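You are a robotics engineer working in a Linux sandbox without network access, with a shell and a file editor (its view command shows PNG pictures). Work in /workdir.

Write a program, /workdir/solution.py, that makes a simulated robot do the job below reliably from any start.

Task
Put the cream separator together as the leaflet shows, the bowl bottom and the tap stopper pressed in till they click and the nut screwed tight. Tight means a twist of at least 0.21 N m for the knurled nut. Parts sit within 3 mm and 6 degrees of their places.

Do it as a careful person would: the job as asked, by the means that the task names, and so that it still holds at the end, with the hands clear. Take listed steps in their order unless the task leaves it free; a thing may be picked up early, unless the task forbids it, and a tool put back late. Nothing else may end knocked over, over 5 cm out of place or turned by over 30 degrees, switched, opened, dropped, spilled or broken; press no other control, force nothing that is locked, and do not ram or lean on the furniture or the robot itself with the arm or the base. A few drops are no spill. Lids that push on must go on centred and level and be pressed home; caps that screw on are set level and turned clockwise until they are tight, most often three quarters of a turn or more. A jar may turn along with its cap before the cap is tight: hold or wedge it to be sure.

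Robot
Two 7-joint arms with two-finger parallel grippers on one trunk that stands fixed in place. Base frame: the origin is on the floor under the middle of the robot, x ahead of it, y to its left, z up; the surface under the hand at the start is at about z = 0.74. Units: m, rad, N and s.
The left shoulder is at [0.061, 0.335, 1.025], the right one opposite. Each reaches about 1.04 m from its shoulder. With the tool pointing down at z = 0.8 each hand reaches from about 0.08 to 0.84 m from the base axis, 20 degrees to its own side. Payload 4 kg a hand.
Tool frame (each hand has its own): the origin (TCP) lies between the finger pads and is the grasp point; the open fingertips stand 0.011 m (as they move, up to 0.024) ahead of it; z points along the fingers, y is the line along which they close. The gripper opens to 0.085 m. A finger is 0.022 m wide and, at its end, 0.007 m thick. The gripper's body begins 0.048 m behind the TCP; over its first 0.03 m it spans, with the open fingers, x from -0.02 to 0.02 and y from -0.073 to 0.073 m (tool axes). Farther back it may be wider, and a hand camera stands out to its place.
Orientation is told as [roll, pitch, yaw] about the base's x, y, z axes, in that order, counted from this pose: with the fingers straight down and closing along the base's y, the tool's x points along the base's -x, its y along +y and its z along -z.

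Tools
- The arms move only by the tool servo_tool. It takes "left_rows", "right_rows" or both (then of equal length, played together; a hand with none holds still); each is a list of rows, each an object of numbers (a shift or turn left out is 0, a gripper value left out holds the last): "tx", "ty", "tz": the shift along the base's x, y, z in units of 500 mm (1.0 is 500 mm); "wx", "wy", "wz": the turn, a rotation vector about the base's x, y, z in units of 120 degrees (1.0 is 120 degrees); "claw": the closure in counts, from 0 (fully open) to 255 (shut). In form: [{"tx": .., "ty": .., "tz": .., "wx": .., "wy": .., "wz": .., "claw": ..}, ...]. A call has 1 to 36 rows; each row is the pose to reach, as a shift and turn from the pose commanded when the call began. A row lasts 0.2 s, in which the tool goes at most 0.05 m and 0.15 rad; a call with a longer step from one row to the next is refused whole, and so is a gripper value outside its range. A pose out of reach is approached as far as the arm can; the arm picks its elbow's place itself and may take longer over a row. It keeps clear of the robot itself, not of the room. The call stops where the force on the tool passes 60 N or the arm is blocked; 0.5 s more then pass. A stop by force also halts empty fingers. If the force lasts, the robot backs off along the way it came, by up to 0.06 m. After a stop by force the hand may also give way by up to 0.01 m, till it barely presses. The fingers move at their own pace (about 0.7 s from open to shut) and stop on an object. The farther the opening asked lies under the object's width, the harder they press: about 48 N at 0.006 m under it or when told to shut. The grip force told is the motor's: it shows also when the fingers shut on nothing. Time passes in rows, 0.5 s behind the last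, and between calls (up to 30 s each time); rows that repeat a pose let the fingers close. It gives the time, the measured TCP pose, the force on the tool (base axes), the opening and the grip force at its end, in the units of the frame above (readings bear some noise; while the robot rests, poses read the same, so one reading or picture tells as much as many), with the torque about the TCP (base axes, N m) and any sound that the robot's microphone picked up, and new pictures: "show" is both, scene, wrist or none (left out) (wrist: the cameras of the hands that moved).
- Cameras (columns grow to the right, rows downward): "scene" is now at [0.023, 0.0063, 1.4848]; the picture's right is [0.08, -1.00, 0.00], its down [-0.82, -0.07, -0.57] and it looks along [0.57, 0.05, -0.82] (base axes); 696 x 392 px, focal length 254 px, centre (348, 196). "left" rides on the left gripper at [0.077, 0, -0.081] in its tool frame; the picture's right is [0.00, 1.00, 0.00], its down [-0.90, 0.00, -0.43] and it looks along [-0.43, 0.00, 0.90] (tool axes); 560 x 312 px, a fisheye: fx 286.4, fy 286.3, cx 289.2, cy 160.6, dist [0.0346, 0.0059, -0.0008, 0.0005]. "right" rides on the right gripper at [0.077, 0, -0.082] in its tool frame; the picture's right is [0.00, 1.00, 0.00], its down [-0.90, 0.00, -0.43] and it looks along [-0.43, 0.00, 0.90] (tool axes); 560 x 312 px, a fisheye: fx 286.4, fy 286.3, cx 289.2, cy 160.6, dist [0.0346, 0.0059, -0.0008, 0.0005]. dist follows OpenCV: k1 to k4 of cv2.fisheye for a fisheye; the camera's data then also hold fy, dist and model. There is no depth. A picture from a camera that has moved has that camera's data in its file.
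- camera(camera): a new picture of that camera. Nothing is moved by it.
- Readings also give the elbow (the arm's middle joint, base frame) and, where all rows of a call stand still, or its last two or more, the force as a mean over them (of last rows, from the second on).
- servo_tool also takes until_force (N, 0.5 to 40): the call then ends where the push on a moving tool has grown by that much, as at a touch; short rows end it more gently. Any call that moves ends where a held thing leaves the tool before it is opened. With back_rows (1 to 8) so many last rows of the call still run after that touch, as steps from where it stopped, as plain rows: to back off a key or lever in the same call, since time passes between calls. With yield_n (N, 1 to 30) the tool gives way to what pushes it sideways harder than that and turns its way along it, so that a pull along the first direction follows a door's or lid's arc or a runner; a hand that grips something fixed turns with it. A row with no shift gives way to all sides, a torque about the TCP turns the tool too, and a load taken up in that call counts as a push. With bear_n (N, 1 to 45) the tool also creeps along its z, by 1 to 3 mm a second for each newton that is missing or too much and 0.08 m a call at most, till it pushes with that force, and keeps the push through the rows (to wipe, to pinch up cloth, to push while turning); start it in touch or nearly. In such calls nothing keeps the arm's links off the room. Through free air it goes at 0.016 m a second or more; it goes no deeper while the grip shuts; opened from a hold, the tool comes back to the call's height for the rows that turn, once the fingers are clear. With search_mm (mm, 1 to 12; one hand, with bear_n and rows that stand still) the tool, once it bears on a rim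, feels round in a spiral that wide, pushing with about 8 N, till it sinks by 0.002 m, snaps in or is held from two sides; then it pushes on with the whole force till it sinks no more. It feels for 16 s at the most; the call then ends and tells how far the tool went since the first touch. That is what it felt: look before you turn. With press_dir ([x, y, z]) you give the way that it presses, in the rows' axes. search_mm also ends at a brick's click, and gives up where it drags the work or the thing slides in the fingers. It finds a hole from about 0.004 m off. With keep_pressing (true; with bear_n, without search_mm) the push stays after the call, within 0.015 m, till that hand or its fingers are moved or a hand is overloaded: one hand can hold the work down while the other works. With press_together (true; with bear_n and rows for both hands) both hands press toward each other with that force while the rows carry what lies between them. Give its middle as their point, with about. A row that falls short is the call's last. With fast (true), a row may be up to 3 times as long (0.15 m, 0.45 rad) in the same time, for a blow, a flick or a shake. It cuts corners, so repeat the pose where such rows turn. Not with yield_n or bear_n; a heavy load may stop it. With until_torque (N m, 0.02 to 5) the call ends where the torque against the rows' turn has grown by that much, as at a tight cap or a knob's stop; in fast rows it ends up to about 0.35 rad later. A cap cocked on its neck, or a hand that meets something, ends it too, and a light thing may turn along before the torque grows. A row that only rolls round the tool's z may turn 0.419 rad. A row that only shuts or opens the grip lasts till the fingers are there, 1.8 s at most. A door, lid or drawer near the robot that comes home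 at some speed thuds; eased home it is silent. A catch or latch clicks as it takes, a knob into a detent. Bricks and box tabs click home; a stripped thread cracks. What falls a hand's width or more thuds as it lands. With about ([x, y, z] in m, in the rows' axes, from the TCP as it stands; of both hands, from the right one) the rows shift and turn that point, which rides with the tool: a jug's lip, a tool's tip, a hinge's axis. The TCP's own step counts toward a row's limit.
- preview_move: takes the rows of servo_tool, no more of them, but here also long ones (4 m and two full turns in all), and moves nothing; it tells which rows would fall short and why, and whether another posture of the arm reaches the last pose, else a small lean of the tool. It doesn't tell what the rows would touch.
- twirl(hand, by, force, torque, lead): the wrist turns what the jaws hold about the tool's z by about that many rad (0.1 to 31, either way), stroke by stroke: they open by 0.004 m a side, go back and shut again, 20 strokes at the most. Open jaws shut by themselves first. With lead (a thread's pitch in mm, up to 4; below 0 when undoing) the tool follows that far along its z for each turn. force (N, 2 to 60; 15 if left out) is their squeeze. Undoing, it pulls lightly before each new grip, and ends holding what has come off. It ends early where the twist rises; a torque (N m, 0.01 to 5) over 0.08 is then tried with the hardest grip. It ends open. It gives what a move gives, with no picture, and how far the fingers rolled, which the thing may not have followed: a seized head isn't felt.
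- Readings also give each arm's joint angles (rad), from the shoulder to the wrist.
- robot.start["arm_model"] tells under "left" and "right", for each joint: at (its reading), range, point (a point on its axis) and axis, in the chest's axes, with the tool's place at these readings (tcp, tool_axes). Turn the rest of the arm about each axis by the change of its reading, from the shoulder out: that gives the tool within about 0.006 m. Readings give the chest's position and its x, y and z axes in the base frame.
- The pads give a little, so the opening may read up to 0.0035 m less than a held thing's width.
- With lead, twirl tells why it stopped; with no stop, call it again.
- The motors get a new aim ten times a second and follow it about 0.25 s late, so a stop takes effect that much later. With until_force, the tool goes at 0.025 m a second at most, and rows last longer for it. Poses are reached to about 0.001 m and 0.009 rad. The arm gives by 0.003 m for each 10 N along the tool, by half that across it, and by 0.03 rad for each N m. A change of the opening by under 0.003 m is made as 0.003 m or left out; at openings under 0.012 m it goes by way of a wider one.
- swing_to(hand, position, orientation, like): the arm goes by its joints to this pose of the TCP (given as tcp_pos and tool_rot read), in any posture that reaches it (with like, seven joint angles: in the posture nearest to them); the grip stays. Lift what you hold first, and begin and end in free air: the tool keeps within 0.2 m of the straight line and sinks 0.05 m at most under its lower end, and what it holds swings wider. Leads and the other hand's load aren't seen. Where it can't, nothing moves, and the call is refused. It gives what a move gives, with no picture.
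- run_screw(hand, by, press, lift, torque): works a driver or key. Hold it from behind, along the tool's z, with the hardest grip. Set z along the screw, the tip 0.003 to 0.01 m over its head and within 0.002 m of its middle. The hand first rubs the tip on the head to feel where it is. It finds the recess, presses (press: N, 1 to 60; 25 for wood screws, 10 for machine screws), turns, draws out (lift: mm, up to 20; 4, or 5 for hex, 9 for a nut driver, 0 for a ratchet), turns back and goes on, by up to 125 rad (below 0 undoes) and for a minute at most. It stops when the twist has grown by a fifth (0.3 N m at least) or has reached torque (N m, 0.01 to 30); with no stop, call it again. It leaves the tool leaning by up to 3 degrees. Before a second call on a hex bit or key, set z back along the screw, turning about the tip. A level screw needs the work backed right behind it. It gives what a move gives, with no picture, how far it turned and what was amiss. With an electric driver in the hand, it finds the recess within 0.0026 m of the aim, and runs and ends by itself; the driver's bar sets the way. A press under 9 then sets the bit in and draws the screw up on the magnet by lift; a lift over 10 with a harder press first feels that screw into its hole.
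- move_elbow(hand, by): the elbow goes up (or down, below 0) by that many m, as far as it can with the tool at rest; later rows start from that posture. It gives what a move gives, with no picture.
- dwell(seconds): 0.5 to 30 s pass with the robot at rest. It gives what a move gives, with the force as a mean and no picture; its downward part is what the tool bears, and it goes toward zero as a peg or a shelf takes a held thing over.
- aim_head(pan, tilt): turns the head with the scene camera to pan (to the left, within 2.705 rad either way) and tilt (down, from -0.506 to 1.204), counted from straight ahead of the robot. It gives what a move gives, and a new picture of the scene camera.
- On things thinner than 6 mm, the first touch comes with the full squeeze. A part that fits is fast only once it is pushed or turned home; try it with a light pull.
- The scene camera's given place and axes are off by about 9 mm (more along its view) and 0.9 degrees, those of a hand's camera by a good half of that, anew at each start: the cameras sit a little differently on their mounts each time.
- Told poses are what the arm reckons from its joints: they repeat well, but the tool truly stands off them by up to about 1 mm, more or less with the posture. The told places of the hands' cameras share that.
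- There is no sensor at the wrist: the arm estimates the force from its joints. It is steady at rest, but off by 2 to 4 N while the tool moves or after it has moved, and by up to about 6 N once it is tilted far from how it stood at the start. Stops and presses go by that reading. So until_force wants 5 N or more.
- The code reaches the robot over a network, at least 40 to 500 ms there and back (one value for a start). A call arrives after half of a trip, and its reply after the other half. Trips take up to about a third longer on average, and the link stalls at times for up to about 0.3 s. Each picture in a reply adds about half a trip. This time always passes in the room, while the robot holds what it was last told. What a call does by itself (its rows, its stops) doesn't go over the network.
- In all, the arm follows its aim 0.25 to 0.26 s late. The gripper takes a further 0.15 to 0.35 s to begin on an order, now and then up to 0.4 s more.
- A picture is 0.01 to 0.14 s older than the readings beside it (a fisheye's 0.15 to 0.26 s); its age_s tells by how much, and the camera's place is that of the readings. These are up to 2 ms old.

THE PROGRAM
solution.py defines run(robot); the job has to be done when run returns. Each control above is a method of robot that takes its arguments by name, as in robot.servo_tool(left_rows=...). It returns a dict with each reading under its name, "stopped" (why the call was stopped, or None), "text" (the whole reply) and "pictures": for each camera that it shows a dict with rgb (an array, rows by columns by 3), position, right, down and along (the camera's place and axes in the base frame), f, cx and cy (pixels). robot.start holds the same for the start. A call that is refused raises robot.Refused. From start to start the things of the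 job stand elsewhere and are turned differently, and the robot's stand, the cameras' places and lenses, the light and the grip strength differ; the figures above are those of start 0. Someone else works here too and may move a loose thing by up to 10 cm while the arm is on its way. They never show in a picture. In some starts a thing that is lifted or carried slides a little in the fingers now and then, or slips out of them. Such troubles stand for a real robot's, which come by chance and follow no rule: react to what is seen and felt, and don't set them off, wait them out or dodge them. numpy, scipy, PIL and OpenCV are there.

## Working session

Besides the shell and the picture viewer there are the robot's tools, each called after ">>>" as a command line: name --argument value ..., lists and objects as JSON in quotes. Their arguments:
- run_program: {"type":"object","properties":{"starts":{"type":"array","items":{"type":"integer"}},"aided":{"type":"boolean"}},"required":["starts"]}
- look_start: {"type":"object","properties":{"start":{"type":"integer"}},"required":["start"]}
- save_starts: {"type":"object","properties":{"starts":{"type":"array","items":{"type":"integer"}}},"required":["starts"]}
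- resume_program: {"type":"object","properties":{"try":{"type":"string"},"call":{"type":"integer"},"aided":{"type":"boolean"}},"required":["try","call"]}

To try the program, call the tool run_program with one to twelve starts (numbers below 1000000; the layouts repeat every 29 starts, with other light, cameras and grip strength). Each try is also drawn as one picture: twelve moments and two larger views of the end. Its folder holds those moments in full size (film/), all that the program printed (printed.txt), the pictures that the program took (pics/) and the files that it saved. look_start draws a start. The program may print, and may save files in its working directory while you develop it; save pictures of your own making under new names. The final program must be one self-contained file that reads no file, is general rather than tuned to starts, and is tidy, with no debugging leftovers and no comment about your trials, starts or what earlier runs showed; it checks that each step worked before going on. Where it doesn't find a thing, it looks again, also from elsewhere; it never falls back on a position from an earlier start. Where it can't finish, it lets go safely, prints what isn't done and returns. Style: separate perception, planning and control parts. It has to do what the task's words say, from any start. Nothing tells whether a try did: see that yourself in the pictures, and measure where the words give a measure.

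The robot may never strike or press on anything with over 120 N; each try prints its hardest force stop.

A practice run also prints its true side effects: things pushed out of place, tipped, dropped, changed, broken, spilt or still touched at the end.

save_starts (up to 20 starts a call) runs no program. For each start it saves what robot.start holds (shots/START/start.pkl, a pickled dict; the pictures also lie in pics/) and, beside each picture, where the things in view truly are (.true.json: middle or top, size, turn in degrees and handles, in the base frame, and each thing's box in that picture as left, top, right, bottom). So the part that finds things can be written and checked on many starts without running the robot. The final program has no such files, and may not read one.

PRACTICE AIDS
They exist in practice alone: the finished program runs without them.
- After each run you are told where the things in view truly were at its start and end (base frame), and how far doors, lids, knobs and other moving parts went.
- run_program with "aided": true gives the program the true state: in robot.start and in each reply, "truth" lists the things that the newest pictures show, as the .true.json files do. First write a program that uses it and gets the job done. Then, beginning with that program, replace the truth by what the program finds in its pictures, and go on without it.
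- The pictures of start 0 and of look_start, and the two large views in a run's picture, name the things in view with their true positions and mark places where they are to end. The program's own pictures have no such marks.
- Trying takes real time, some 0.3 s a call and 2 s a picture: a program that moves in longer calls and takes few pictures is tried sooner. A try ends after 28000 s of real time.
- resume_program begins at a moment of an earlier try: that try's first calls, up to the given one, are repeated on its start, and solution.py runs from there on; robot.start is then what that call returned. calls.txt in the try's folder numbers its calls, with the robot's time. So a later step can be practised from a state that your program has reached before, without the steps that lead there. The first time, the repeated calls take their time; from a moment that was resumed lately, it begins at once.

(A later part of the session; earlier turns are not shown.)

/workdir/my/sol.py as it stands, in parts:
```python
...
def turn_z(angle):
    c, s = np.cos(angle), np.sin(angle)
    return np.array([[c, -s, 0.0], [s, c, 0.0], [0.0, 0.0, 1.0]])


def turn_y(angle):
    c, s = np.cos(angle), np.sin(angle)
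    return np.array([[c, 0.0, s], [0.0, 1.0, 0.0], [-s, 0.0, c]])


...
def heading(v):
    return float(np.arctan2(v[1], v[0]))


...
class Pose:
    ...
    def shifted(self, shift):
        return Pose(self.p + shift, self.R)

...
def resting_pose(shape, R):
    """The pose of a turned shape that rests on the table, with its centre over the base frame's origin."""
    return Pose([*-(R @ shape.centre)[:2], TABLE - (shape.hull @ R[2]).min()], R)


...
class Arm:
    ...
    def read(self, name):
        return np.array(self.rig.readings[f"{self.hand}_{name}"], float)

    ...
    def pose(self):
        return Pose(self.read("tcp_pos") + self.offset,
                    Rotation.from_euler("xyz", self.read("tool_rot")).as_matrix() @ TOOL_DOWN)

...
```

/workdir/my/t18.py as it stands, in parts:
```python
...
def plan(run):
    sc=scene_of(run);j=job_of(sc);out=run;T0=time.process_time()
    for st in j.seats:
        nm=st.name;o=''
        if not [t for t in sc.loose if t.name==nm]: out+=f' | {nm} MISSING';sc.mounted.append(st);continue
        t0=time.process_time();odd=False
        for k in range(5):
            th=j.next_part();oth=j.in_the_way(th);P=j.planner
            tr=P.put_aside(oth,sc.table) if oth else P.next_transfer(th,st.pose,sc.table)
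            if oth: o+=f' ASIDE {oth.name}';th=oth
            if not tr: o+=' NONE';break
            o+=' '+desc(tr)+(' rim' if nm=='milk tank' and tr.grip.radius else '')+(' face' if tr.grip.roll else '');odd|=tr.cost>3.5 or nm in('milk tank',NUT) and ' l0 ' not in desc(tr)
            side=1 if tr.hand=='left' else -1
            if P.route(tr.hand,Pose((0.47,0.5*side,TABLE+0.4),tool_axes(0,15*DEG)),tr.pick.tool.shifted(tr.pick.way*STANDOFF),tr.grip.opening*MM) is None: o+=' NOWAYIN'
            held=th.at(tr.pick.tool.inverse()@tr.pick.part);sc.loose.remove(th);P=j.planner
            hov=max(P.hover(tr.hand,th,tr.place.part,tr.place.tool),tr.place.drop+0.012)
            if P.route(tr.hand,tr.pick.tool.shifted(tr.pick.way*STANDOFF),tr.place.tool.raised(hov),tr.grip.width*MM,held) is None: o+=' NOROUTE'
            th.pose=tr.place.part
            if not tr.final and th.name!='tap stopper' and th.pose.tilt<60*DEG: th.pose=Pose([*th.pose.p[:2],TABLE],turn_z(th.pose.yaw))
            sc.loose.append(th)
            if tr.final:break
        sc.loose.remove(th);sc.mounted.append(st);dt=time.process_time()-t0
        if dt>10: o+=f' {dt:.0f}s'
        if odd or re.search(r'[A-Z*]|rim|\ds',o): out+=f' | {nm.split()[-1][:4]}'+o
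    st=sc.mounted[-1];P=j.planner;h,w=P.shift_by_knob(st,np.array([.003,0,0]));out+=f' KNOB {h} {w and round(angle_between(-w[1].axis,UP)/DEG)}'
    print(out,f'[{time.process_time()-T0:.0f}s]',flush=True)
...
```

```bash
cd /workdir/my; python - <<'E'
s=open('t18.py').read()
s=s.replace("            sc.loose.append(th)\n","            if not tr.final and th.name=='tap stopper': c=th.centre;th.pose=resting_pose(th.shape,turn_z(heading(th.pose.axis))@turn_y(87*DEG)).shifted(np.r_[c[:2],0])\n            sc.loose.append(th)\n",1)
open('t18.py','w').write(s)
E
cat resume.txt; grep -n "^==" ../runs/029_start2047/log.txt | tail -4; tail -5 ../runs/029_start2047/calls.txt | cut -c1-200; python lg.py 029_start2047 600 660 | cut -c1-260
```

```text
020_start3 14 job.align_spouts();job.last=15
634:== step 16 after call 577
667:== step 17 after call 607
736:== step 18 after call 675
739:== step 18 after call 676
672 1423.4 s servo_tool
673 1426.5 s servo_tool
674 1427.6 s servo_tool
675 1427.8 s camera
676 1433.0 s servo_tool
602 t1276 l4 p[502.8  -7.9 1113.3] F[0.4 1.3 1.1] g84.9
##  milk tank: seen at [-0.1 -0.4 -0.7] tilt 0.5 yaw 0.0 score 0.61
605 t1280 l7 p[497.3 87.3 998.1] F[0. 1.5 3.3] g84.9
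##  skim milk spout: seen at yaw -0.6 score 0.80
##  cream spout: seen at yaw 1.1 score 0.77
== step 17 after call 607
608 t1285 l11 p[468.7 501.1 1140.4] F[0.5 1.4 -0.3] g84.9
609 t1287 swing_to left p[469.6 500.3 1139.5] F[0.3 1.3 0.9] g84.9
610 t1289 r6 p[469.1 -541.4 910.3] F[0.4 1.1 2.6] g85.3
613 t1295 r17 p[457.3 -521.2 911.2] F[-1.5 -0.9 -0.9] g85.3
  rest tap stopper True s0.87 p[404.7 -535.2 746.5] d[-0.3 -0.1 1.1] t85.7
  plan tap stopper right finalTrue c2.1 lean66 tilt20/66 drop0 h96 0s
616 t1298 r6 p[480.8 -526.9 868. ] F[-0.1 -0.5 1.9] g40.0
617 t1301 r7 {until_force: 16.0} p[507.5 -534.  818.1] F[0.9 -0.1 3.1] g40.0
  rest tap stopper True s0.86 p[404.7 -535.3 746.4] d[0. -0.1 -0. ] t85.8
620 t1305 r4 {until_force: 10.0} p[507.5 -534.  773.2] F[2.2 -0.4 3. ] g40.0
621 t1307 r1 p[507.4 -534.  773.2] F[2.2 -0.3 3. ] g25.7
622 t1310 r3 {until_force: 18.0} p[507.6 -533.6 818.4] F[2.1 1.2 -2.6] g25.7
  held tap stopper s0.77 d[-0. -0. 0.] r[0.1 0.1 -0.1]
625 t1320 r36 p[581.  -68.7 1145.2] F[3.  0.6 -1.5] g25.1
626 t1321 r3 p[579.8 -68.5 1096. ] F[2.  3. -0.1] g25.1
  held tap stopper s0.54 d[-0.1 -0.1 -0.1] r[0. -0.2 0. ]
629 t1324 r1 p[579.8 -68.5 1096. ] F[2.  3.3 -1.2] g25.1
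630 t1325 r6 {until_force: 8.0} p[579.6 -68.7 1086.4] F[2.2 2.7 -2.2] g25.1 STOP r4 force
##  tap stopper: rests 18.3 mm over its place
631 t1344 r3 {bear_n: 8.0, search_mm: 4} p[576.2 -60. 1070.1] F[0.8 -3.7 6.2] g25.7 the right tool went since the first touch: [-0.0024, 0.0036, -0.0018]
632 t1345 r2 {until_force: 8.0} p[576.4 -59.9 1069.8] F[0.9 -5.2 13.5] g25.7
##  tap stopper: rests 1.9 mm over its place
633 t1346 r1 p[576.4 -59.8 1069.9] F[1.8 -3.6 5.2] g25.7
634 t1347 r1 p[576.3 -59.9 1069.6] F[1.4 0.1 -2. ] g40.3
635 t1349 r3 p[575.7 -57.9 1111.7] F[1.7 -0.5 -4.7] g40.3
638 t1354 r12 p[570.5 -46. 1134.6] F[0.6 0.5 -0.3] g84.9
##  tap stopper: seen at [-1.3 2.4 0.7] tilt 0.7 yaw -0.0 score 0.79
641 t1359 r13 p[557.3 -80.3 1129.3] F[1.4 2.9 -0.2] g85.3
644 t1366 r19 p[568.8 -60.3 1133.5] F[0.8 -0.7 -1.3] g85.3
645 t1367 r6 p[572.4 -54.4 1133.8] F[0.4 -1.1 1.2] g85.3
##  tap stopper: seen at [-1.4 2.4 0.7] tilt 0.6 yaw -0.0 score 0.78
## Step 18: the tap stopper is not fast.
648 t1375 r19 p[546.9 -66.1 1130.3] F[1.2 0.5 1. ] g85.3
652 t1382 r17 p[569.5 -45.9 1134.7] F[0.3 -0.7 -0.9] g85.3
  found tap stopper True s0.82 c[574.8 -47.8 1016.3] t2
655 t1389 r17 p[544.  -64.7 1129.7] F[1.8 0.2 0.4] g85.3
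658 t1394 r17 p[575.1 -53.1 1135. ] F[-0.9 0.1 -0.1] g85.3
##  tap stopper: seen at [-1.2 0.9 0.8] tilt 1.3 yaw -0.0 score 0.74
```

```bash
cd /workdir; echo "029_start2047 18 job.active=None;print(job.true_up())" > my/resume.txt; cat solution.py
```

```text
import sys;sys.path.insert(0,'/workdir/my')
import devrun
def run(robot): devrun.run(robot)
```

>>> resume_program --try "029_start2047" --call 676 --aided true

```text
start 2047: the program ran to its end; ended at 1484 s after 25 calls; force stops 0; side effects: none; picture: runs/030_start2047/film.png
truly, at the start (base frame, m): rubber ring middle [0.581, -0.456, 0.762], turned -89.0 degrees; milk distributor middle [0.695, -0.206, 0.77], turned 79.0 degrees; cone disc middle [0.403, -0.279, 0.77], turned -89.0 degrees; cone disc middle [0.404, -0.369, 0.77], turned -89.0 degrees; cone disc middle [0.405, -0.459, 0.77], turned -89.0 degrees; cone disc middle [0.491, -0.277, 0.77], turned -89.0 degrees; cone disc middle [0.492, -0.367, 0.77], turned -89.0 degrees; cone disc middle [0.493, -0.457, 0.77], turned -89.0 degrees; necked disc middle [0.58, -0.366, 0.776], turned -89.0 degrees; bowl hood middle [0.677, -0.447, 0.781], turned -89.0 degrees; skim milk spout middle [0.748, 0.1, 0.774], turned -178.0 degrees; cream spout middle [0.447, 0.105, 0.758], turned 26.0 degrees; float chamber middle [0.434, 0.315, 0.76], turned 160.0 degrees; milk tank middle [0.661, 0.376, 0.786], turned 107.0 degrees; milk float middle [0.401, -0.079, 0.752], turned 115.0 degrees; bowl bottom middle [0.704, -0.072, 0.762], turned 63.0 degrees
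truly, at the end (base frame, m): rubber ring middle [0.575, -0.05, 0.845], turned -55.0 degrees; cone disc middle [0.575, -0.05, 0.863], turned -63.0 degrees; cone disc middle [0.574, -0.049, 0.871], turned -50.0 degrees; cone disc middle [0.575, -0.05, 0.879], turned -36.0 degrees; cone disc middle [0.574, -0.05, 0.859], turned -59.0 degrees; cone disc middle [0.575, -0.049, 0.867], turned -61.0 degrees; cone disc middle [0.574, -0.05, 0.875], turned -43.0 degrees; necked disc middle [0.575, -0.05, 0.889], turned -58.0 degrees; bowl hood middle [0.575, -0.05, 0.878], turned -32.0 degrees; skim milk spout middle [0.575, -0.015, 0.865], turned -91.0 degrees; cream spout middle [0.553, -0.042, 0.91], turned -89.0 degrees; float chamber middle [0.574, -0.048, 0.941], turned 143.0 degrees; milk tank middle [0.575, -0.049, 1.0], turned 68.0 degrees; milk float middle [0.573, -0.048, 0.944], turned 112.0 degrees; bowl bottom middle [0.575, -0.05, 0.877], turned 119.0 degrees; knurled nut middle [0.575, -0.05, 0.915], turned 72.0 degrees
True
The separator is assembled.
```

```bash
cd /workdir/my; python lg.py 030_start2047 | cut -c1-220; python ver.py 029_start2047 030_start2047; cat ver.py
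```

```text
 |[-1.6 2.8 -0. ] s0.78 |yaw -0.8 s0.81 |yaw 0.9 s0.74 |[-0.3 0.7 -0. ] s0.77 |yaw -0.7 s0.81 |yaw 0.9 s0.74
18@700 |The separator is assembled.@701
18@701
029_start2047  | ring -0,0,105 | dist -1,0,131 | disc -0,0,149 | hood -0,0,138 | skim -0,35,125 y-91 | crea -22,8,170 y-89 | cham -1,2,201 | tank -2,3,260 | floa -2,2,204 | bott -0,0,137 | discs ['119', '123', '127', '131', '135', '139']
# last seen truth of every part against its seat (aided runs)
import sys,pickle,numpy as np
sys.path.insert(0,'/workdir/my')
for run in sys.argv[1:]:
    F,M=pickle.load(open(f'/workdir/runs/{run}/fits.pkl','rb'));st=pickle.load(open(f'/workdir/runs/{run}/state00.pkl','rb'))
    b=np.round(st['fix'][0][1][:2]/0.025)*0.025;last={};discs={}
    for f in F:
        if f[0]=='view':
            for x in f[1]['truth'] or []:
                c=np.array(x['centre']);v=np.r_[(c[:2]-b)*1000,(c[2]-.74)*1000,x.get('tilt') or 0,x.get('yaw') or 0]
                if x['name']=='cone disc':
                    if np.hypot(*v[:2])<10 and v[2]<145: discs[round(v[2]/4-0.0)]=v
                else: last[x['name']]=v
    o=''
    for n,v in last.items():
        if n in('drying board',):continue
        o+=f" | {n.split()[-1][:4] if 'spout' not in n else n[:4]} {v[0]:.0f},{v[1]:.0f},{v[2]:.0f}"+(f' t{v[3]:.0f}' if v[3]>1.5 else '')+(f' y{v[4]:.0f}' if 'spout' in n else '')
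    print(run,o,'| discs',[f'{v[2]:.0f}' for k,v in sorted(discs.items())])Traceback (most recent call last):
  File "/workdir/my/ver.py", line 5, in <module>
    F,M=pickle.load(open(f'/workdir/runs/{run}/fits.pkl','rb'));st=pickle.load(open(f'/workdir/runs/{run}/state00.pkl','rb'))
                                                                               ~~~~^^^^^^^^^^^^^^^^^^^^^^^^^^^^^^^^^^^^^^^^^
FileNotFoundError: [Errno 2] No such file or directory: '/workdir/runs/030_start2047/state00.pkl'
```

```bash
cd /workdir; echo "029_start2047" > my/resume.txt
```

```text
(no output)
```

>>> resume_program --try "029_start2047" --call 607 --aided true

```text
start 2047: the program ran to its end; ended at 1390 s after 53 calls; force stops 0; side effects: none; picture: runs/031_start2047/film.png
truly, at the start (base frame, m): rubber ring middle [0.581, -0.456, 0.762], turned -89.0 degrees; milk distributor middle [0.695, -0.206, 0.77], turned 79.0 degrees; cone disc middle [0.403, -0.279, 0.77], turned -89.0 degrees; cone disc middle [0.404, -0.369, 0.77], turned -89.0 degrees; cone disc middle [0.405, -0.459, 0.77], turned -89.0 degrees; cone disc middle [0.491, -0.277, 0.77], turned -89.0 degrees; cone disc middle [0.492, -0.367, 0.77], turned -89.0 degrees; cone disc middle [0.493, -0.457, 0.77], turned -89.0 degrees; necked disc middle [0.58, -0.366, 0.776], turned -89.0 degrees; bowl hood middle [0.677, -0.447, 0.781], turned -89.0 degrees; skim milk spout middle [0.748, 0.1, 0.774], turned -178.0 degrees; cream spout middle [0.447, 0.105, 0.758], turned 26.0 degrees; float chamber middle [0.434, 0.315, 0.76], turned 160.0 degrees; milk tank middle [0.661, 0.376, 0.786], turned 107.0 degrees; milk float middle [0.401, -0.079, 0.752], turned 115.0 degrees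; bowl bottom middle [0.704, -0.072, 0.762], turned 63.0 degrees
truly, at the end (base frame, m): skim milk spout middle [0.575, -0.016, 0.865], turned -91.0 degrees; cream spout middle [0.555, -0.043, 0.91], turned -89.0 degrees; float chamber middle [0.575, -0.05, 0.941], turned 143.0 degrees; milk tank middle [0.575, -0.05, 1.0], turned 68.0 degrees; tap stopper middle [0.575, -0.05, 1.017], turned -66.0 degrees; drying board middle [0.537, -0.367, 0.76], turned -89.0 degrees
The separator is assembled.
```

```bash
cd /workdir/my; python lg.py 031_start2047 | cut -c1-220;  echo "029_start2044" > resume.txt; grep -n "^== step 17" ../runs/029_start2044/log.txt ../runs/027_start9/log.txt
```

```text
17@607 PrT c2.3 l66 h0.77 h0.69SLID |rests 0.1 |[ 0.2 -0.3 1. ] t0.2 yaw 0.0 s0.81 |pressed 20: 1.5 False |pressed 32: 0.5 True |[ 0.1 -0.1 -1. ] t0.2 yaw -0.0 s0.83 |[ 0.3 -0.3 -0. ] s0.77 |yaw -0.7 s0.82 |yaw 0.9 s0.76
18@659 |The separator is assembled.@660
18@660
../runs/029_start2044/log.txt:724:== step 17 after call 650
../runs/027_start9/log.txt:707:== step 17 after call 635
```

>>> resume_program --try "029_start2044" --call 650 --aided true

```text
start 2044: the program ran to its end; ended at 1372 s after 53 calls; force stops 0; side effects: none; picture: runs/032_start2044/film.png
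truly, at the start (base frame, m): rubber ring middle [0.653, -0.361, 0.762], turned -91.0 degrees; milk distributor middle [0.82, -0.394, 0.765], turned -77.0 degrees; cone disc middle [0.481, -0.177, 0.77], turned -91.0 degrees; cone disc middle [0.479, -0.267, 0.77], turned -91.0 degrees; cone disc middle [0.477, -0.357, 0.77], turned -91.0 degrees; cone disc middle [0.569, -0.179, 0.77], turned -91.0 degrees; cone disc middle [0.567, -0.269, 0.77], turned -91.0 degrees; cone disc middle [0.565, -0.359, 0.77], turned -91.0 degrees; necked disc middle [0.655, -0.271, 0.776], turned -91.0 degrees; bowl hood middle [0.743, -0.273, 0.781], turned -91.0 degrees; skim milk spout middle [0.85, 0.184, 0.774], turned 103.0 degrees; cream spout middle [0.547, 0.252, 0.758], turned -33.0 degrees; float chamber middle [0.582, 0.532, 0.76], turned 35.0 degrees; milk tank middle [0.878, 0.438, 0.786], turned -37.0 degrees; milk float middle [0.806, 0.028, 0.752], turned -125.0 degrees; bowl bottom middle [0.549, 0.025, 0.762], turned 44.0 degrees
truly, at the end (base frame, m): skim milk spout middle [0.675, 0.085, 0.865], turned -90.0 degrees; cream spout middle [0.654, 0.057, 0.91], turned -90.0 degrees; float chamber middle [0.675, 0.049, 0.941], turned -53.0 degrees; milk tank middle [0.675, 0.05, 1.0], turned -112.0 degrees; tap stopper middle [0.675, 0.05, 1.017], turned -80.0 degrees
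The separator is assembled.
```

```bash
cd /workdir/my; python lg.py 032_start2044 | cut -c1-300; ls ../runs | tail -3; cat ../solution.py
```

```text
17@650 PrT c2.0 l58 h0.57 h0.56SLID |rests -2.0 |[-0.4 0.2 0.2] t0.2 yaw -0.0 s0.82 |pressed 20: 1.8 True |[-0.3 -0.1 -0.5] t0.2 yaw 0.0 s0.85 |[-0.2 0.2 -0. ] s0.86 |yaw -0.4 s0.80 |yaw 0.0 s0.81
18@702 |The separator is assembled.@703
18@703
030_start2047
031_start2047
032_start2044
import sys;sys.path.insert(0,'/workdir/my')
import devrun
def run(robot): devrun.run(robot)
```

>>> run_program --starts '[2050,2051,2052,2053,2054,2055,2059,2062,2064,2067,2068,2071]' --aided true

```text
start 2050: the program ran to its end; ended at 1373 s after 649 calls; force stops 1, the hardest at 60 N; side effects: none; picture: runs/033_start2050/film.png
truly, at the start (base frame, m): rubber ring middle [0.568, -0.315, 0.762], turned -98.0 degrees; milk distributor middle [0.565, -0.445, 0.765], turned -66.0 degrees; cone disc middle [0.417, -0.113, 0.77], turned -98.0 degrees; cone disc middle [0.405, -0.203, 0.77], turned -98.0 degrees; cone disc middle [0.393, -0.292, 0.77], turned -98.0 degrees; cone disc middle [0.504, -0.125, 0.77], turned -98.0 degrees; cone disc middle [0.492, -0.214, 0.77], turned -98.0 degrees; cone disc middle [0.48, -0.303, 0.77], turned -98.0 degrees; necked disc middle [0.58, -0.226, 0.776], turned -98.0 degrees; bowl hood middle [0.71, -0.127, 0.778], turned 154.0 degrees; skim milk spout middle [0.674, 0.218, 0.774], turned 176.0 degrees; cream spout middle [0.449, 0.231, 0.758], turned 17.0 degrees; float chamber middle [0.463, 0.483, 0.76], turned 105.0 degrees; milk tank middle [0.677, 0.46, 0.786], turned 48.0 degrees; milk float middle [0.413, 0.074, 0.752], turned -119.0 degrees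; bowl bottom middle [0.726, 0.025, 0.762], turned -136.0 degrees
truly, at the end (base frame, m): skim milk spout middle [0.575, 0.084, 0.865], turned -90.0 degrees; cream spout middle [0.554, 0.057, 0.91], turned -90.0 degrees; float chamber middle [0.576, 0.049, 0.941], turned 66.0 degrees; milk tank middle [0.575, 0.049, 1.0], turned 8.0 degrees; tap stopper middle [0.575, 0.049, 1.017], turned 144.0 degrees
Step 18: the tap stopper caught on its way down.
The separator is assembled.

start 2051: the program ran to its end; ended at 1530 s after 446 calls; force stops 0; side effects: none; picture: runs/033_start2051/film.png
truly, at the start (base frame, m): rubber ring middle [0.621, -0.435, 0.762], turned -90.0 degrees; milk distributor middle [0.543, -0.571, 0.765], turned -140.0 degrees; cone disc middle [0.445, -0.255, 0.77], turned -90.0 degrees; cone disc middle [0.445, -0.345, 0.77], turned -90.0 degrees; cone disc middle [0.445, -0.435, 0.77], turned -90.0 degrees; cone disc middle [0.533, -0.255, 0.77], turned -90.0 degrees; cone disc middle [0.533, -0.345, 0.77], turned -90.0 degrees; cone disc middle [0.533, -0.435, 0.77], turned -90.0 degrees; necked disc middle [0.621, -0.345, 0.776], turned -90.0 degrees; bowl hood middle [0.627, -0.221, 0.781], turned 102.0 degrees; skim milk spout middle [0.791, 0.088, 0.774], turned -5.0 degrees; cream spout middle [0.495, -0.029, 0.758], turned 45.0 degrees; float chamber middle [0.504, 0.341, 0.76], turned 158.0 degrees; milk tank middle [0.827, 0.322, 0.786], turned 159.0 degrees; bowl bottom middle [0.739, -0.241, 0.767], turned -172.0 degrees; knurled nut middle [0.797, -0.076, 0.746], turned -110.0 degrees
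truly, at the end (base frame, m): rubber ring middle [0.621, -0.435, 0.762], turned -90.0 degrees; milk distributor middle [0.543, -0.571, 0.765], turned -140.0 degrees; cone disc middle [0.445, -0.255, 0.77], turned -90.0 degrees; cone disc middle [0.445, -0.345, 0.77], turned -90.0 degrees; cone disc middle [0.445, -0.435, 0.77], turned -90.0 degrees; cone disc middle [0.533, -0.255, 0.77], turned -90.0 degrees; cone disc middle [0.533, -0.345, 0.77], turned -90.0 degrees; cone disc middle [0.533, -0.435, 0.77], turned -90.0 degrees; necked disc middle [0.621, -0.345, 0.776], turned -90.0 degrees; bowl hood middle [0.627, -0.221, 0.781], turned 102.0 degrees; skim milk spout middle [0.791, 0.088, 0.774], turned -5.0 degrees; cream spout middle [0.495, -0.029, 0.758], turned 45.0 degrees; float chamber middle [0.504, 0.341, 0.76], turned 158.0 degrees; milk tank middle [0.827, 0.322, 0.786], turned 159.0 degrees; milk float middle [0.533, -0.167, 0.752], turned -5.0 degrees; bowl bottom middle [0.739, -0.241, 0.767], turned -172.0 degrees
Step 1: the bowl bottom is not where it was.
FAILED bowl bottom the bowl bottom is nowhere to be seen
Not mounted: bowl bottom, rubber ring, milk distributor, cone disc, cone disc, cone disc, cone disc, cone disc, cone disc, necked disc, bowl hood, knurled nut, skim milk spout, cream spout, float chamber, milk float, milk tank, tap stopper.

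start 2052: the program ran to its end; ended at 1433 s after 668 calls; force stops 0; side effects: none; picture: runs/033_start2052/film.png
truly, at the start (base frame, m): rubber ring middle [0.521, -0.335, 0.762], turned -90.0 degrees; milk distributor middle [0.675, 0.047, 0.765], turned 174.0 degrees; cone disc middle [0.345, -0.155, 0.77], turned -90.0 degrees; cone disc middle [0.345, -0.245, 0.77], turned -90.0 degrees; cone disc middle [0.345, -0.335, 0.77], turned -90.0 degrees; cone disc middle [0.433, -0.155, 0.77], turned -90.0 degrees; cone disc middle [0.433, -0.245, 0.77], turned -90.0 degrees; cone disc middle [0.433, -0.335, 0.77], turned -90.0 degrees; necked disc middle [0.521, -0.245, 0.776], turned -90.0 degrees; bowl hood middle [0.622, -0.209, 0.781], turned -85.0 degrees; skim milk spout middle [0.684, 0.22, 0.774], turned 134.0 degrees; cream spout middle [0.37, 0.191, 0.758], turned -109.0 degrees; float chamber middle [0.411, 0.538, 0.76], turned 85.0 degrees; milk tank middle [0.596, 0.436, 0.786], turned 0.0 degrees; milk float middle [0.678, -0.05, 0.752], turned -150.0 degrees; bowl bottom middle [0.625, -0.411, 0.767], turned 91.0 degrees
truly, at the end (base frame, m): skim milk spout middle [0.526, 0.085, 0.865], turned -91.0 degrees; cream spout middle [0.505, 0.057, 0.91], turned -90.0 degrees; float chamber middle [0.526, 0.05, 0.941], turned 21.0 degrees; milk tank middle [0.525, 0.05, 1.0], turned -41.0 degrees; tap stopper middle [0.525, 0.05, 1.017], turned -112.0 degrees
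Step 16: the milk float is not where it was.
The separator is assembled.

start 2053: the program ran to its end; ended at 1308 s after 655 calls; force stops 0; side effects: none; picture: runs/033_start2053/film.png
truly, at the start (base frame, m): rubber ring middle [0.61, -0.365, 0.762], turned -90.0 degrees; milk distributor middle [0.774, -0.081, 0.765], turned -27.0 degrees; cone disc middle [0.432, -0.186, 0.77], turned -90.0 degrees; cone disc middle [0.433, -0.276, 0.77], turned -90.0 degrees; cone disc middle [0.434, -0.366, 0.77], turned -90.0 degrees; cone disc middle [0.52, -0.185, 0.77], turned -90.0 degrees; cone disc middle [0.521, -0.275, 0.77], turned -90.0 degrees; cone disc middle [0.522, -0.365, 0.77], turned -90.0 degrees; necked disc middle [0.609, -0.275, 0.776], turned -90.0 degrees; bowl hood middle [0.765, -0.246, 0.776], turned -127.0 degrees; skim milk spout middle [0.815, 0.198, 0.774], turned -172.0 degrees; cream spout middle [0.532, 0.237, 0.758], turned -171.0 degrees; float chamber middle [0.573, 0.5, 0.76], turned 97.0 degrees; milk tank middle [0.78, 0.412, 0.786], turned -91.0 degrees; milk float middle [0.749, 0.065, 0.752], turned -83.0 degrees; bowl bottom middle [0.577, -0.131, 0.767], turned 152.0 degrees
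truly, at the end (base frame, m): skim milk spout middle [0.625, 0.085, 0.865], turned -90.0 degrees; cream spout middle [0.605, 0.058, 0.91], turned -90.0 degrees; float chamber middle [0.626, 0.05, 0.941], turned 63.0 degrees; milk tank middle [0.626, 0.051, 1.0], turned -124.0 degrees; tap stopper middle [0.626, 0.051, 1.017], turned 175.0 degrees
Step 11: the bowl hood is not where it was.
Step 18: the tap stopper slipped out of the fingers.
The separator is assembled.

start 2054: the program ran to its end; ended at 1303 s after 700 calls; force stops 0; side effects: none; picture: runs/033_start2054/film.png
truly, at the start (base frame, m): rubber ring middle [0.671, -0.285, 0.762], turned -90.0 degrees; milk distributor middle [0.507, 0.005, 0.765], turned 157.0 degrees; cone disc middle [0.495, -0.105, 0.77], turned -90.0 degrees; cone disc middle [0.495, -0.195, 0.77], turned -90.0 degrees; cone disc middle [0.495, -0.285, 0.77], turned -90.0 degrees; cone disc middle [0.583, -0.105, 0.77], turned -90.0 degrees; cone disc middle [0.583, -0.195, 0.77], turned -90.0 degrees; cone disc middle [0.583, -0.285, 0.77], turned -90.0 degrees; necked disc middle [0.671, -0.195, 0.776], turned -90.0 degrees; bowl hood middle [0.741, -0.416, 0.771], turned -91.0 degrees; skim milk spout middle [0.858, 0.097, 0.774], turned 99.0 degrees; cream spout middle [0.472, 0.248, 0.758], turned 4.0 degrees; float chamber middle [0.543, 0.45, 0.76], turned 135.0 degrees; milk tank middle [0.911, 0.479, 0.786], turned 123.0 degrees; milk float middle [0.502, 0.111, 0.752], turned 141.0 degrees; bowl bottom middle [0.475, -0.356, 0.762], turned 163.0 degrees
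truly, at the end (base frame, m): skim milk spout middle [0.675, 0.135, 0.865], turned -89.0 degrees; cream spout middle [0.654, 0.107, 0.91], turned -89.0 degrees; float chamber middle [0.674, 0.1, 0.941], turned 126.0 degrees; milk tank middle [0.675, 0.099, 1.0], turned 75.0 degrees; tap stopper middle [0.675, 0.099, 1.017], turned -110.0 degrees
The separator is assembled.

start 2055: the program ran to its end; ended at 1293 s after 399 calls; force stops 0; side effects: none; picture: runs/033_start2055/film.png
truly, at the start (base frame, m): rubber ring middle [0.618, -0.275, 0.762], turned -88.0 degrees; milk distributor middle [0.713, -0.062, 0.775], turned -171.0 degrees; cone disc middle [0.436, -0.101, 0.77], turned -88.0 degrees; cone disc middle [0.439, -0.191, 0.77], turned -88.0 degrees; cone disc middle [0.442, -0.281, 0.77], turned -88.0 degrees; cone disc middle [0.524, -0.098, 0.77], turned -88.0 degrees; cone disc middle [0.527, -0.188, 0.77], turned -88.0 degrees; cone disc middle [0.53, -0.278, 0.77], turned -88.0 degrees; necked disc middle [0.615, -0.185, 0.776], turned -88.0 degrees; bowl hood middle [0.703, -0.183, 0.781], turned -88.0 degrees; skim milk spout middle [0.806, 0.242, 0.774], turned -149.0 degrees; cream spout middle [0.486, 0.28, 0.758], turned 26.0 degrees; float chamber middle [0.528, 0.473, 0.76], turned -24.0 degrees; milk tank middle [0.718, 0.468, 0.786], turned -83.0 degrees; milk float middle [0.786, 0.065, 0.752], turned 129.0 degrees; bowl bottom middle [0.477, -0.405, 0.762], turned -149.0 degrees
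truly, at the end (base frame, m): rubber ring middle [0.625, 0.1, 0.845], turned -11.0 degrees; milk distributor middle [0.624, 0.1, 0.871], turned -158.0 degrees; cone disc middle [0.624, 0.1, 0.863], turned -62.0 degrees; cone disc middle [0.625, 0.099, 0.871], turned 1.0 degrees; cone disc middle [0.577, -0.065, 0.758], turned 29.0 degrees; cone disc middle [0.624, 0.1, 0.859], turned -65.0 degrees; cone disc middle [0.624, 0.099, 0.867], turned -61.0 degrees; cone disc middle [0.625, 0.1, 0.875], turned -38.0 degrees; necked disc middle [0.615, -0.185, 0.776], turned -88.0 degrees; bowl hood middle [0.703, -0.183, 0.781], turned -88.0 degrees; skim milk spout middle [0.806, 0.242, 0.774], turned -149.0 degrees; cream spout middle [0.486, 0.28, 0.758], turned 26.0 degrees; float chamber middle [0.528, 0.473, 0.76], turned -24.0 degrees; milk tank middle [0.718, 0.468, 0.786], turned -83.0 degrees; milk float middle [0.786, 0.065, 0.752], turned 129.0 degrees; bowl bottom middle [0.625, 0.1, 0.877], turned -75.0 degrees
Step 9: the cone disc slipped out of the fingers.
Step 9: no grip on the cone disc has room.
Step 9: no grip on the cone disc has room.
Step 9: no grip on the cone disc has room.
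Step 9: no grip on the cone disc has room.
Step 9: no grip on the cone disc has room.
Step 9: no grip on the cone disc has room.
Step 9: no grip on the cone disc has room.
Step 9: no grip on the cone disc has room.
Step 9: no grip on the cone disc has room.
Step 9: no grip on the cone disc has room.
Step 9: no grip on the cone disc has room.
Step 9: no grip on the cone disc has room.
Step 9: no grip on the cone disc has room.
Step 9: no grip on the cone disc has room.
Step 9: no grip on the cone disc has room.
Step 9: no grip on the cone disc has room.
Step 9: no grip on the cone disc has room.
Step 9: no grip on the cone disc has room.
Step 9: no grip on the cone disc has room.
FAILED cone disc the cone disc will not go into its place
Not mounted: cone disc, necked disc, bowl hood, knurled nut, skim milk spout, cream spout, float chamber, milk float, milk tank, tap stopper.

start 2059: the program ran to its end; ended at 1347 s after 611 calls; force stops 0; side effects: none; picture: runs/033_start2059/film.png
truly, at the start (base frame, m): rubber ring middle [0.552, -0.4, 0.762], turned -91.0 degrees; milk distributor middle [0.695, 0.097, 0.765], turned -69.0 degrees; cone disc middle [0.38, -0.216, 0.77], turned -91.0 degrees; cone disc middle [0.378, -0.306, 0.77], turned -91.0 degrees; cone disc middle [0.376, -0.396, 0.77], turned -91.0 degrees; cone disc middle [0.468, -0.218, 0.77], turned -91.0 degrees; cone disc middle [0.466, -0.308, 0.77], turned -91.0 degrees; cone disc middle [0.464, -0.398, 0.77], turned -91.0 degrees; necked disc middle [0.554, -0.31, 0.776], turned -91.0 degrees; bowl hood middle [0.706, -0.307, 0.777], turned 7.0 degrees; skim milk spout middle [0.847, 0.098, 0.774], turned 170.0 degrees; cream spout middle [0.486, 0.167,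 0.758], turned 177.0 degrees; float chamber middle [0.43, 0.329, 0.76], turned 94.0 degrees; milk tank middle [0.66, 0.465, 0.786], turned 3.0 degrees; milk float middle [0.72, -0.131, 0.752], turned -86.0 degrees; bowl bottom middle [0.412, -0.06, 0.762], turned -150.0 degrees
truly, at the end (base frame, m): skim milk spout middle [0.575, 0.034, 0.865], turned -90.0 degrees; cream spout middle [0.555, 0.008, 0.91], turned -91.0 degrees; float chamber middle [0.576, 0.001, 0.941], turned 48.0 degrees; milk tank middle [0.575, 0.0, 1.0], turned -37.0 degrees; tap stopper middle [0.575, 0.0, 1.017], turned -90.0 degrees; drying board middle [0.511, -0.309, 0.76], turned -91.0 degrees
The separator is assembled.

start 2062: the program ran to its end; ended at 1452 s after 639 calls; force stops 0; side effects: none; picture: runs/033_start2062/film.png
truly, at the start (base frame, m): rubber ring middle [0.671, -0.385, 0.762], turned -90.0 degrees; milk distributor middle [0.889, -0.034, 0.765], turned 171.0 degrees; cone disc middle [0.495, -0.205, 0.77], turned -90.0 degrees; cone disc middle [0.495, -0.295, 0.77], turned -90.0 degrees; cone disc middle [0.495, -0.385, 0.77], turned -90.0 degrees; cone disc middle [0.583, -0.205, 0.77], turned -90.0 degrees; cone disc middle [0.583, -0.295, 0.77], turned -90.0 degrees; cone disc middle [0.583, -0.385, 0.77], turned -90.0 degrees; necked disc middle [0.671, -0.295, 0.776], turned -90.0 degrees; bowl hood middle [0.814, -0.45, 0.776], turned 109.0 degrees; skim milk spout middle [0.878, 0.105, 0.774], turned -160.0 degrees; cream spout middle [0.557, 0.163, 0.758], turned 87.0 degrees; float chamber middle [0.52, 0.434, 0.76], turned 22.0 degrees; milk tank middle [0.758, 0.403, 0.786], turned 151.0 degrees; milk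 float middle [0.48, -0.106, 0.752], turned 166.0 degrees; bowl bottom middle [0.609, -0.124, 0.762], turned -99.0 degrees
truly, at the end (base frame, m): skim milk spout middle [0.675, 0.035, 0.865], turned -90.0 degrees; cream spout middle [0.654, 0.007, 0.91], turned -90.0 degrees; float chamber middle [0.676, 0.0, 0.941], turned 21.0 degrees; milk tank middle [0.675, 0.0, 1.0], turned 117.0 degrees; tap stopper middle [0.675, 0.0, 1.017], turned 170.0 degrees
Step 1: the bowl bottom slipped out of the fingers.
Step 11: the bowl hood caught on its way down.
The separator is assembled.

start 2064: the program ran to its end; ended at 1464 s after 683 calls; force stops 0; side effects: none; picture: runs/033_start2064/film.png
truly, at the start (base frame, m): rubber ring middle [0.506, -0.447, 0.762], turned -92.0 degrees; milk distributor middle [0.663, -0.134, 0.765], turned -93.0 degrees; cone disc middle [0.336, -0.261, 0.77], turned -92.0 degrees; cone disc middle [0.333, -0.351, 0.77], turned -92.0 degrees; cone disc middle [0.33, -0.441, 0.77], turned -92.0 degrees; cone disc middle [0.424, -0.264, 0.77], turned -92.0 degrees; cone disc middle [0.421, -0.354, 0.77], turned -92.0 degrees; cone disc middle [0.418, -0.444, 0.77], turned -92.0 degrees; necked disc middle [0.509, -0.357, 0.776], turned -92.0 degrees; bowl hood middle [0.468, -0.158, 0.777], turned 154.0 degrees; skim milk spout middle [0.607, 0.143, 0.774], turned -104.0 degrees; cream spout middle [0.403, 0.118, 0.758], turned 21.0 degrees; float chamber middle [0.352, 0.3, 0.76], turned -92.0 degrees; milk tank middle [0.629, 0.353, 0.786], turned 89.0 degrees; milk float middle [0.395, -0.036, 0.752], turned 174.0 degrees; bowl bottom middle [0.683, -0.018, 0.762], turned 61.0 degrees
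truly, at the end (base frame, m): skim milk spout middle [0.526, -0.015, 0.865], turned -91.0 degrees; cream spout middle [0.505, -0.043, 0.91], turned -89.0 degrees; float chamber middle [0.525, -0.049, 0.941], turned -94.0 degrees; milk tank middle [0.525, -0.05, 1.0], turned 45.0 degrees; tap stopper middle [0.525, -0.05, 1.017], turned -129.0 degrees; drying board middle [0.466, -0.356, 0.76], turned -92.0 degrees
Step 1: the bowl bottom slipped out of the fingers.
The separator is assembled.

start 2067: the program ran to its end; ended at 1365 s after 668 calls; force stops 0; side effects: none; picture: runs/033_start2067/film.png
truly, at the start (base frame, m): rubber ring middle [0.521, -0.335, 0.762], turned -90.0 degrees; milk distributor middle [0.689, -0.289, 0.765], turned -92.0 degrees; cone disc middle [0.345, -0.155, 0.77], turned -90.0 degrees; cone disc middle [0.345, -0.245, 0.77], turned -90.0 degrees; cone disc middle [0.345, -0.335, 0.77], turned -90.0 degrees; cone disc middle [0.433, -0.155, 0.77], turned -90.0 degrees; cone disc middle [0.433, -0.245, 0.77], turned -90.0 degrees; cone disc middle [0.433, -0.335, 0.77], turned -90.0 degrees; necked disc middle [0.521, -0.245, 0.776], turned -90.0 degrees; bowl hood middle [0.625, -0.179, 0.781], turned 131.0 degrees; skim milk spout middle [0.725, 0.171, 0.774], turned -141.0 degrees; cream spout middle [0.373, 0.318, 0.758], turned -81.0 degrees; float chamber middle [0.367, 0.517, 0.76], turned -2.0 degrees; milk tank middle [0.589, 0.441, 0.786], turned 7.0 degrees; milk float middle [0.35, 0.081, 0.752], turned 87.0 degrees; bowl bottom middle [0.472, -0.074, 0.768], turned -89.0 degrees
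truly, at the end (base frame, m): skim milk spout middle [0.527, 0.085, 0.865], turned -91.0 degrees; cream spout middle [0.505, 0.058, 0.91], turned -91.0 degrees; float chamber middle [0.526, 0.05, 0.941], turned -81.0 degrees; milk tank middle [0.525, 0.05, 1.0], turned -34.0 degrees; tap stopper middle [0.525, 0.05, 1.017], turned -130.0 degrees
Step 13: the skim milk spout slipped out of the fingers.
Step 15: the float chamber does not sit right.
The separator is assembled.

start 2068: the program ran to its end; ended at 1346 s after 680 calls; force stops 0; side effects: none; picture: runs/033_start2068/film.png
truly, at the start (base frame, m): rubber ring middle [0.607, -0.359, 0.762], turned -88.0 degrees; milk distributor middle [0.726, -0.118, 0.771], turned 134.0 degrees; cone disc middle [0.425, -0.185, 0.77], turned -88.0 degrees; cone disc middle [0.428, -0.275, 0.77], turned -88.0 degrees; cone disc middle [0.431, -0.365, 0.77], turned -88.0 degrees; cone disc middle [0.513, -0.182, 0.77], turned -88.0 degrees; cone disc middle [0.516, -0.272, 0.77], turned -88.0 degrees; cone disc middle [0.519, -0.362, 0.77], turned -88.0 degrees; necked disc middle [0.604, -0.269, 0.776], turned -88.0 degrees; bowl hood middle [0.714, -0.29, 0.781], turned 7.0 degrees; skim milk spout middle [0.623, 0.231, 0.774], turned -80.0 degrees; cream spout middle [0.416, 0.268, 0.758], turned -74.0 degrees; float chamber middle [0.395, 0.47, 0.76], turned 161.0 degrees; milk tank middle [0.65, 0.481, 0.786], turned -174.0 degrees; milk float middle [0.435, -0.058, 0.752], turned -114.0 degrees; bowl bottom middle [0.649, -0.13, 0.766], turned 60.0 degrees
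truly, at the end (base frame, m): skim milk spout middle [0.575, 0.084, 0.865], turned -90.0 degrees; cream spout middle [0.554, 0.056, 0.91], turned -90.0 degrees; float chamber middle [0.575, 0.049, 0.941], turned 119.0 degrees; milk tank middle [0.575, 0.05, 1.0], turned 127.0 degrees; tap stopper middle [0.575, 0.05, 1.017], turned -97.0 degrees
Step 11: the bowl hood slipped out of the fingers.
The separator is assembled.

start 2071: the program ran to its end; ended at 1401 s after 708 calls; force stops 0; side effects: none; picture: runs/033_start2071/film.png
truly, at the start (base frame, m): rubber ring middle [0.667, -0.349, 0.762], turned -88.0 degrees; milk distributor middle [0.63, -0.069, 0.765], turned 80.0 degrees; cone disc middle [0.487, -0.174, 0.77], turned -88.0 degrees; cone disc middle [0.489, -0.264, 0.77], turned -88.0 degrees; cone disc middle [0.492, -0.354, 0.77], turned -88.0 degrees; cone disc middle [0.575, -0.172, 0.77], turned -88.0 degrees; cone disc middle [0.577, -0.262, 0.77], turned -88.0 degrees; cone disc middle [0.58, -0.352, 0.77], turned -88.0 degrees; necked disc middle [0.665, -0.259, 0.776], turned -88.0 degrees; bowl hood middle [0.78, -0.273, 0.781], turned 104.0 degrees; skim milk spout middle [0.887, 0.105, 0.774], turned -139.0 degrees; cream spout middle [0.52, 0.21, 0.758], turned -92.0 degrees; float chamber middle [0.524, 0.412, 0.76], turned 163.0 degrees; milk tank middle [0.755, 0.406, 0.786], turned 21.0 degrees; milk float middle [0.477, 0.05, 0.752], turned -12.0 degrees; bowl bottom middle [0.5, -0.05, 0.762], turned 174.0 degrees
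truly, at the end (base frame, m): skim milk spout middle [0.675, 0.085, 0.865], turned -91.0 degrees; cream spout middle [0.654, 0.058, 0.91], turned -90.0 degrees; float chamber middle [0.675, 0.051, 0.941], turned 74.0 degrees; milk tank middle [0.675, 0.05, 1.0], turned -7.0 degrees; tap stopper middle [0.675, 0.05, 1.017], turned -111.0 degrees
Step 12: the fingers did not close on the knurled nut.
The separator is assembled.
```

```bash
cd /workdir/my; grep -v "^[0-9]* t" ../runs/033_start2051/log.txt | cut -c1-200 | head -70; python ver.py $(cd ../runs; ls -d 033_*)
```

```text
##   base stencil 2.21
##   base seen 0.68 0.63 [0.6 1.4 0.1]
   search milk tank OpenGround 4s s0.65 c[828.9 321.5 784. ] t1
   search skim milk spout OpenGround 4s s0.81 c[791.   87.3 773.4] t0
   search cream spout OpenGround 4s s0.77 c[489.8 -39.1 757.5] t1
   search float chamber OpenGround 2s s0.68 c[505.7 340.7 757.4] t1
   search bowl hood OpenGround 5s s0.65 c[ 626.9 -222.7  780.3] t1
   search milk distributor OpenGround 5s s0.67 c[ 543.1 -571.9  766.7] t1
   search milk float OpenGround 2s s0.59 c[720.  -70.8 750.7] t4
   search tap stopper OpenGround 19s s0.46 c[ 744.4 -241.   765.7] t76
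   search bowl bottom OpenGround 32s s0.54 c[ 415.9 -420.5  760.6] t109
   search knurled nut OpenGround 2s s0.81 c[796.7 -77.  745.6] t2
== step 0 after call 72
## ASIDE milk float 9s
   rest milk float True s0.73 p[720.2 -71.  740. ] d[0.5 0.4 0. ] t0.0
   rest knurled nut True s0.67 p[796.3 -76.5 740. ] d[-0.2  0.3  0. ] t0.0
   plan milk float right finalFalse c1.9 lean0 tilt0/0 drop0 h20 1s
   rest milk float True s0.68 p[720.3 -71.1 740. ] d[ 0.1 -0.1 -0. ] t0.0
   rest knurled nut True s0.79 p[796.5 -76.7 740. ] d[ 0.3 -0.2 -0. ] t0.0
   held milk float s0.67 d[-0.   0.1  0. ] r[-0.6  0.1 -0.1] 
   held milk float s0.66 d[-0.   0.1  0. ] r[-0.8  0.3 -0.1] 
##   milk float: rests -0.1 mm over its place
   rest cone disc True s0.72 p[ 444.8 -255.8  761.5] d[ 0.1  0.5 -0. ] t0.0
   rest cone disc True s0.63 p[ 444.9 -345.9  761.5] d[ 0.3  0.1 -0. ] t0.0
   rest cone disc True s0.59 p[ 532.7 -255.6  761.5] d[ 0.   0.9 -0. ] t0.0
   rest cone disc True s0.55 p[ 532.9 -345.8  761.5] d[ 0.4  0.1 -0. ] t0.0
   rest necked disc True s0.66 p[ 620.6 -345.   761.5] d[ 0.4  1.2 -0. ] t0.0
   rest cream spout True s0.72 p[484.6  -9.1 740. ] d[-0.3  0.6  0.1] t0.0
   rest bowl hood True s0.65 p[ 626.5 -221.3  750. ] d[-0.1  1.2  0. ] t0.0
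   search milk float OpenGround 1s s0.58 c[ 532.4 -167.2  750.2] t1
   search milk float OpenGround 11s s0.59 c[ 532.5 -168.7  746.9] t152
   found milk float True s0.65 c[ 532.5 -167.2  752.1] t0
   rest cone disc True s0.67 p[ 444.2 -345.2  761.5] d[-0.7  0.7 -0. ] t0.0
   rest cone disc True s0.69 p[ 444.3 -435.1  761.5] d[-0.2  0.6 -0.1] t0.0
   rest cone disc True s0.65 p[ 532.1 -435.   761.4] d[-0.3  0.8 -0.1] t0.0
   rest bowl bottom False s0.51 p[ 373.3 -420.1  775.2] d[0. 0. 0.] t109.0
## Step 1: the bowl bottom is not where it was.
   rest cone disc True s0.59 p[ 444.1 -255.1  761.5] d[-0.7  0.7 -0. ] t0.0
   rest cone disc True s0.61 p[ 444.1 -344.8  761.5] d[-0.   0.4 -0. ] t0.0
   rest cone disc True s0.70 p[ 444.2 -434.8  761.5] d[-0.1  0.3 -0. ] t0.0
   rest cone disc True s0.48 p[ 532.  -344.7  761.5] d[-0.9  1.  -0. ] t0.0
   rest cone disc True s0.58 p[ 531.8 -434.6  761.5] d[-0.3  0.3  0.1] t0.0
   rest milk distributor True s0.64 p[ 542.8 -570.7  740. ] d[-0.2  1.7 -0. ] t0.0
   search bowl bottom OpenGround 5s s0.34 c[ 420.7 -420.9  768.4] t113
   search bowl bottom OpenGround 13s s0.34 c[ 413.  -414.7  772.1] t96
   found bowl bottom False s0.18 c[ 413.2 -415.4  774.5] t96
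   search bowl bottom Ledges 12s s0.25 c[ 421.9 -405.6  777.1] t113
   search bowl bottom Ledges 46s s0.33 c[ 413.5 -415.4  777.4] t96
   found bowl bottom False s0.19 c[ 413.2 -415.3  773. ] t96
   search bowl bottom OpenGround 26s s0.51 c[ 414.9 -422.6  764. ] t104
   search bowl bottom OpenGround 91s s0.54 c[ 413.7 -421.7  759.4] t104
   found bowl bottom False s0.25 c[ 416.1 -425.   769.3] t106
   search bowl bottom Ledges 80s s0.45 c[ 420.7 -413.4  786.7] t104
   search bowl bottom Ledges 311s s0.43 c[ 422.3 -423.2  793.4] t104
   found bowl bottom False s0.20 c[ 423.7 -422.   793.4] t95
   search bowl bottom OpenGround 1s None
   search bowl bottom OpenGround 1s None
   search bowl bottom Ledges 5s s0.19 c[600.7  27.8 776.5] t107
   search bowl bottom Ledges 18s s0.25 c[607.1  22.6 829.6] t99
   search bowl bottom OpenGround 2s s0.14 c[564.7 -77.  766.2] t106
   search bowl bottom OpenGround 5s s0.19 c[546.4 -29.8 791.1] t81
   search bowl bottom Ledges 7s s0.21 c[598.4  24.7 777.9] t105
   search bowl bottom Ledges 23s s0.19 c[516.7  -7.2 788.1] t86
   search bowl bottom OpenGround 5s s0.22 c[ 525.9 -163.   762.3] t111
   search bowl bottom OpenGround 16s s0.35 c[518.9 -53.2 784.1] t83
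   found bowl bottom False s0.11 c[518.  -54.  787.1] t82
   search bowl bottom Ledges 7s s0.19 c[ 602.3 -134.8  832.9] t112
   search bowl bottom Ledges 25s s0.28 c[515.9 -74.3 777.9] t84
   search bowl bottom OpenGround 1s None
   search bowl bottom OpenGround 1s None
033_start2050  | ring -0,0,105 | dist -0,0,131 | disc -0,0,149 | hood -0,0,138 | skim -0,34,125 y-90 | crea -21,7,170 y-90 | cham 1,-1,201 | tank -0,-1,260 | floa -0,0,204 | bott -0,0,137 | discs ['119', '123', '127', '131', '135', '139']
033_start2051  | ring -4,-385,22 | dist -82,-521,25 | disc -4,-295,36 | hood 2,-171,41 | skim 166,138,34 y-5 | crea -130,21,18 y45 | cham -121,391,20 | tank 202,372,46 | floa -92,-117,12 | bott 114,-191,27 t104 | nut 172,-26,6 | discs []
033_start2052  | ring 0,0,105 | dist 0,0,131 | disc 0,0,149 | hood -1,0,138 | skim 1,35,125 y-91 | crea -20,7,170 y-90 | cham 1,0,201 | tank 0,0,260 | floa -1,0,204 | bott 0,0,137 | discs ['119', '123', '127', '131', '135', '139']
033_start2053  | ring 0,0,105 | dist 0,-1,131 | disc 0,0,149 | hood 0,0,138 | skim 0,35,125 y-90 | crea -20,8,170 y-90 | cham 1,0,201 | tank 1,1,260 | floa 1,0,204 | bott 0,0,137 | nut 0,0,175 | discs ['119', '123', '127', '131', '135', '139']
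033_start2054  | ring 0,1,105 | dist 0,0,131 | disc 0,0,149 | hood -1,0,138 | skim 0,35,125 y-89 | crea -21,7,170 y-89 | cham -1,0,201 | tank 0,-1,260 | floa 0,-1,204 | bott 0,0,137 | discs ['119', '123', '127', '131', '135', '139']
033_start2055  | ring 0,0,105 | dist -1,0,131 | disc -10,-285,36 | hood 78,-283,41 | skim 181,142,34 y-149 | crea -139,180,18 y26 | cham -97,373,20 | tank 93,368,46 | floa 161,-35,12 | bott 0,0,137 | discs ['119', '123', '127', '131', '135']
033_start2059  | ring -0,-1,105 | dist -0,0,131 | disc -0,0,149 | hood -1,0,138 | skim -0,34,125 y-90 | crea -20,8,170 y-91 | cham 1,1,201 | tank -0,0,260 | floa -0,0,204 | bott -0,0,137 | discs ['119', '123', '127', '131', '135', '139']
033_start2062  | ring 0,0,105 | dist 0,0,131 | disc 0,-1,149 | hood 0,-1,138 | skim 0,35,125 y-90 | crea -21,7,170 y-90 | cham 1,0,201 | tank 0,0,260 | floa 0,0,204 | bott 0,0,137 | discs ['119', '123', '127', '131', '135', '139']
033_start2064  | ring 0,0,105 | dist 0,0,131 | disc -1,0,149 | hood 0,0,138 | skim 1,35,125 y-91 | crea -20,7,170 y-89 | cham 0,1,201 | tank 0,0,260 | floa 0,0,204 | bott 0,0,137 | discs ['119', '123', '127', '131', '135', '139']
033_start2067  | ring 0,-1,105 | dist 1,0,131 | disc 0,0,149 | hood 1,0,138 | skim 2,35,125 y-91 | crea -20,8,170 y-91 | cham 1,0,201 | tank 0,0,260 | floa 0,0,204 | bott 0,0,137 | discs ['119', '123', '127', '131', '135', '139']
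033_start2068  | ring -0,-1,105 | dist -0,0,131 | disc -1,0,149 | hood -0,0,138 | skim -0,34,125 y-90 | crea -21,6,170 y-90 | cham -0,-1,201 | tank -0,0,260 | floa -1,0,204 | bott -0,0,137 | discs ['119', '123', '127', '131', '135', '139']
033_start2071  | ring 0,0,105 | dist 0,0,131 | disc 0,0,149 | hood 0,0,138 | skim 0,35,125 y-91 | crea -21,8,170 y-90 | cham 0,1,201 | tank 0,0,260 | floa 1,-1,204 | bott 0,0,137 | discs ['119', '123', '127', '131', '135', '139']
```

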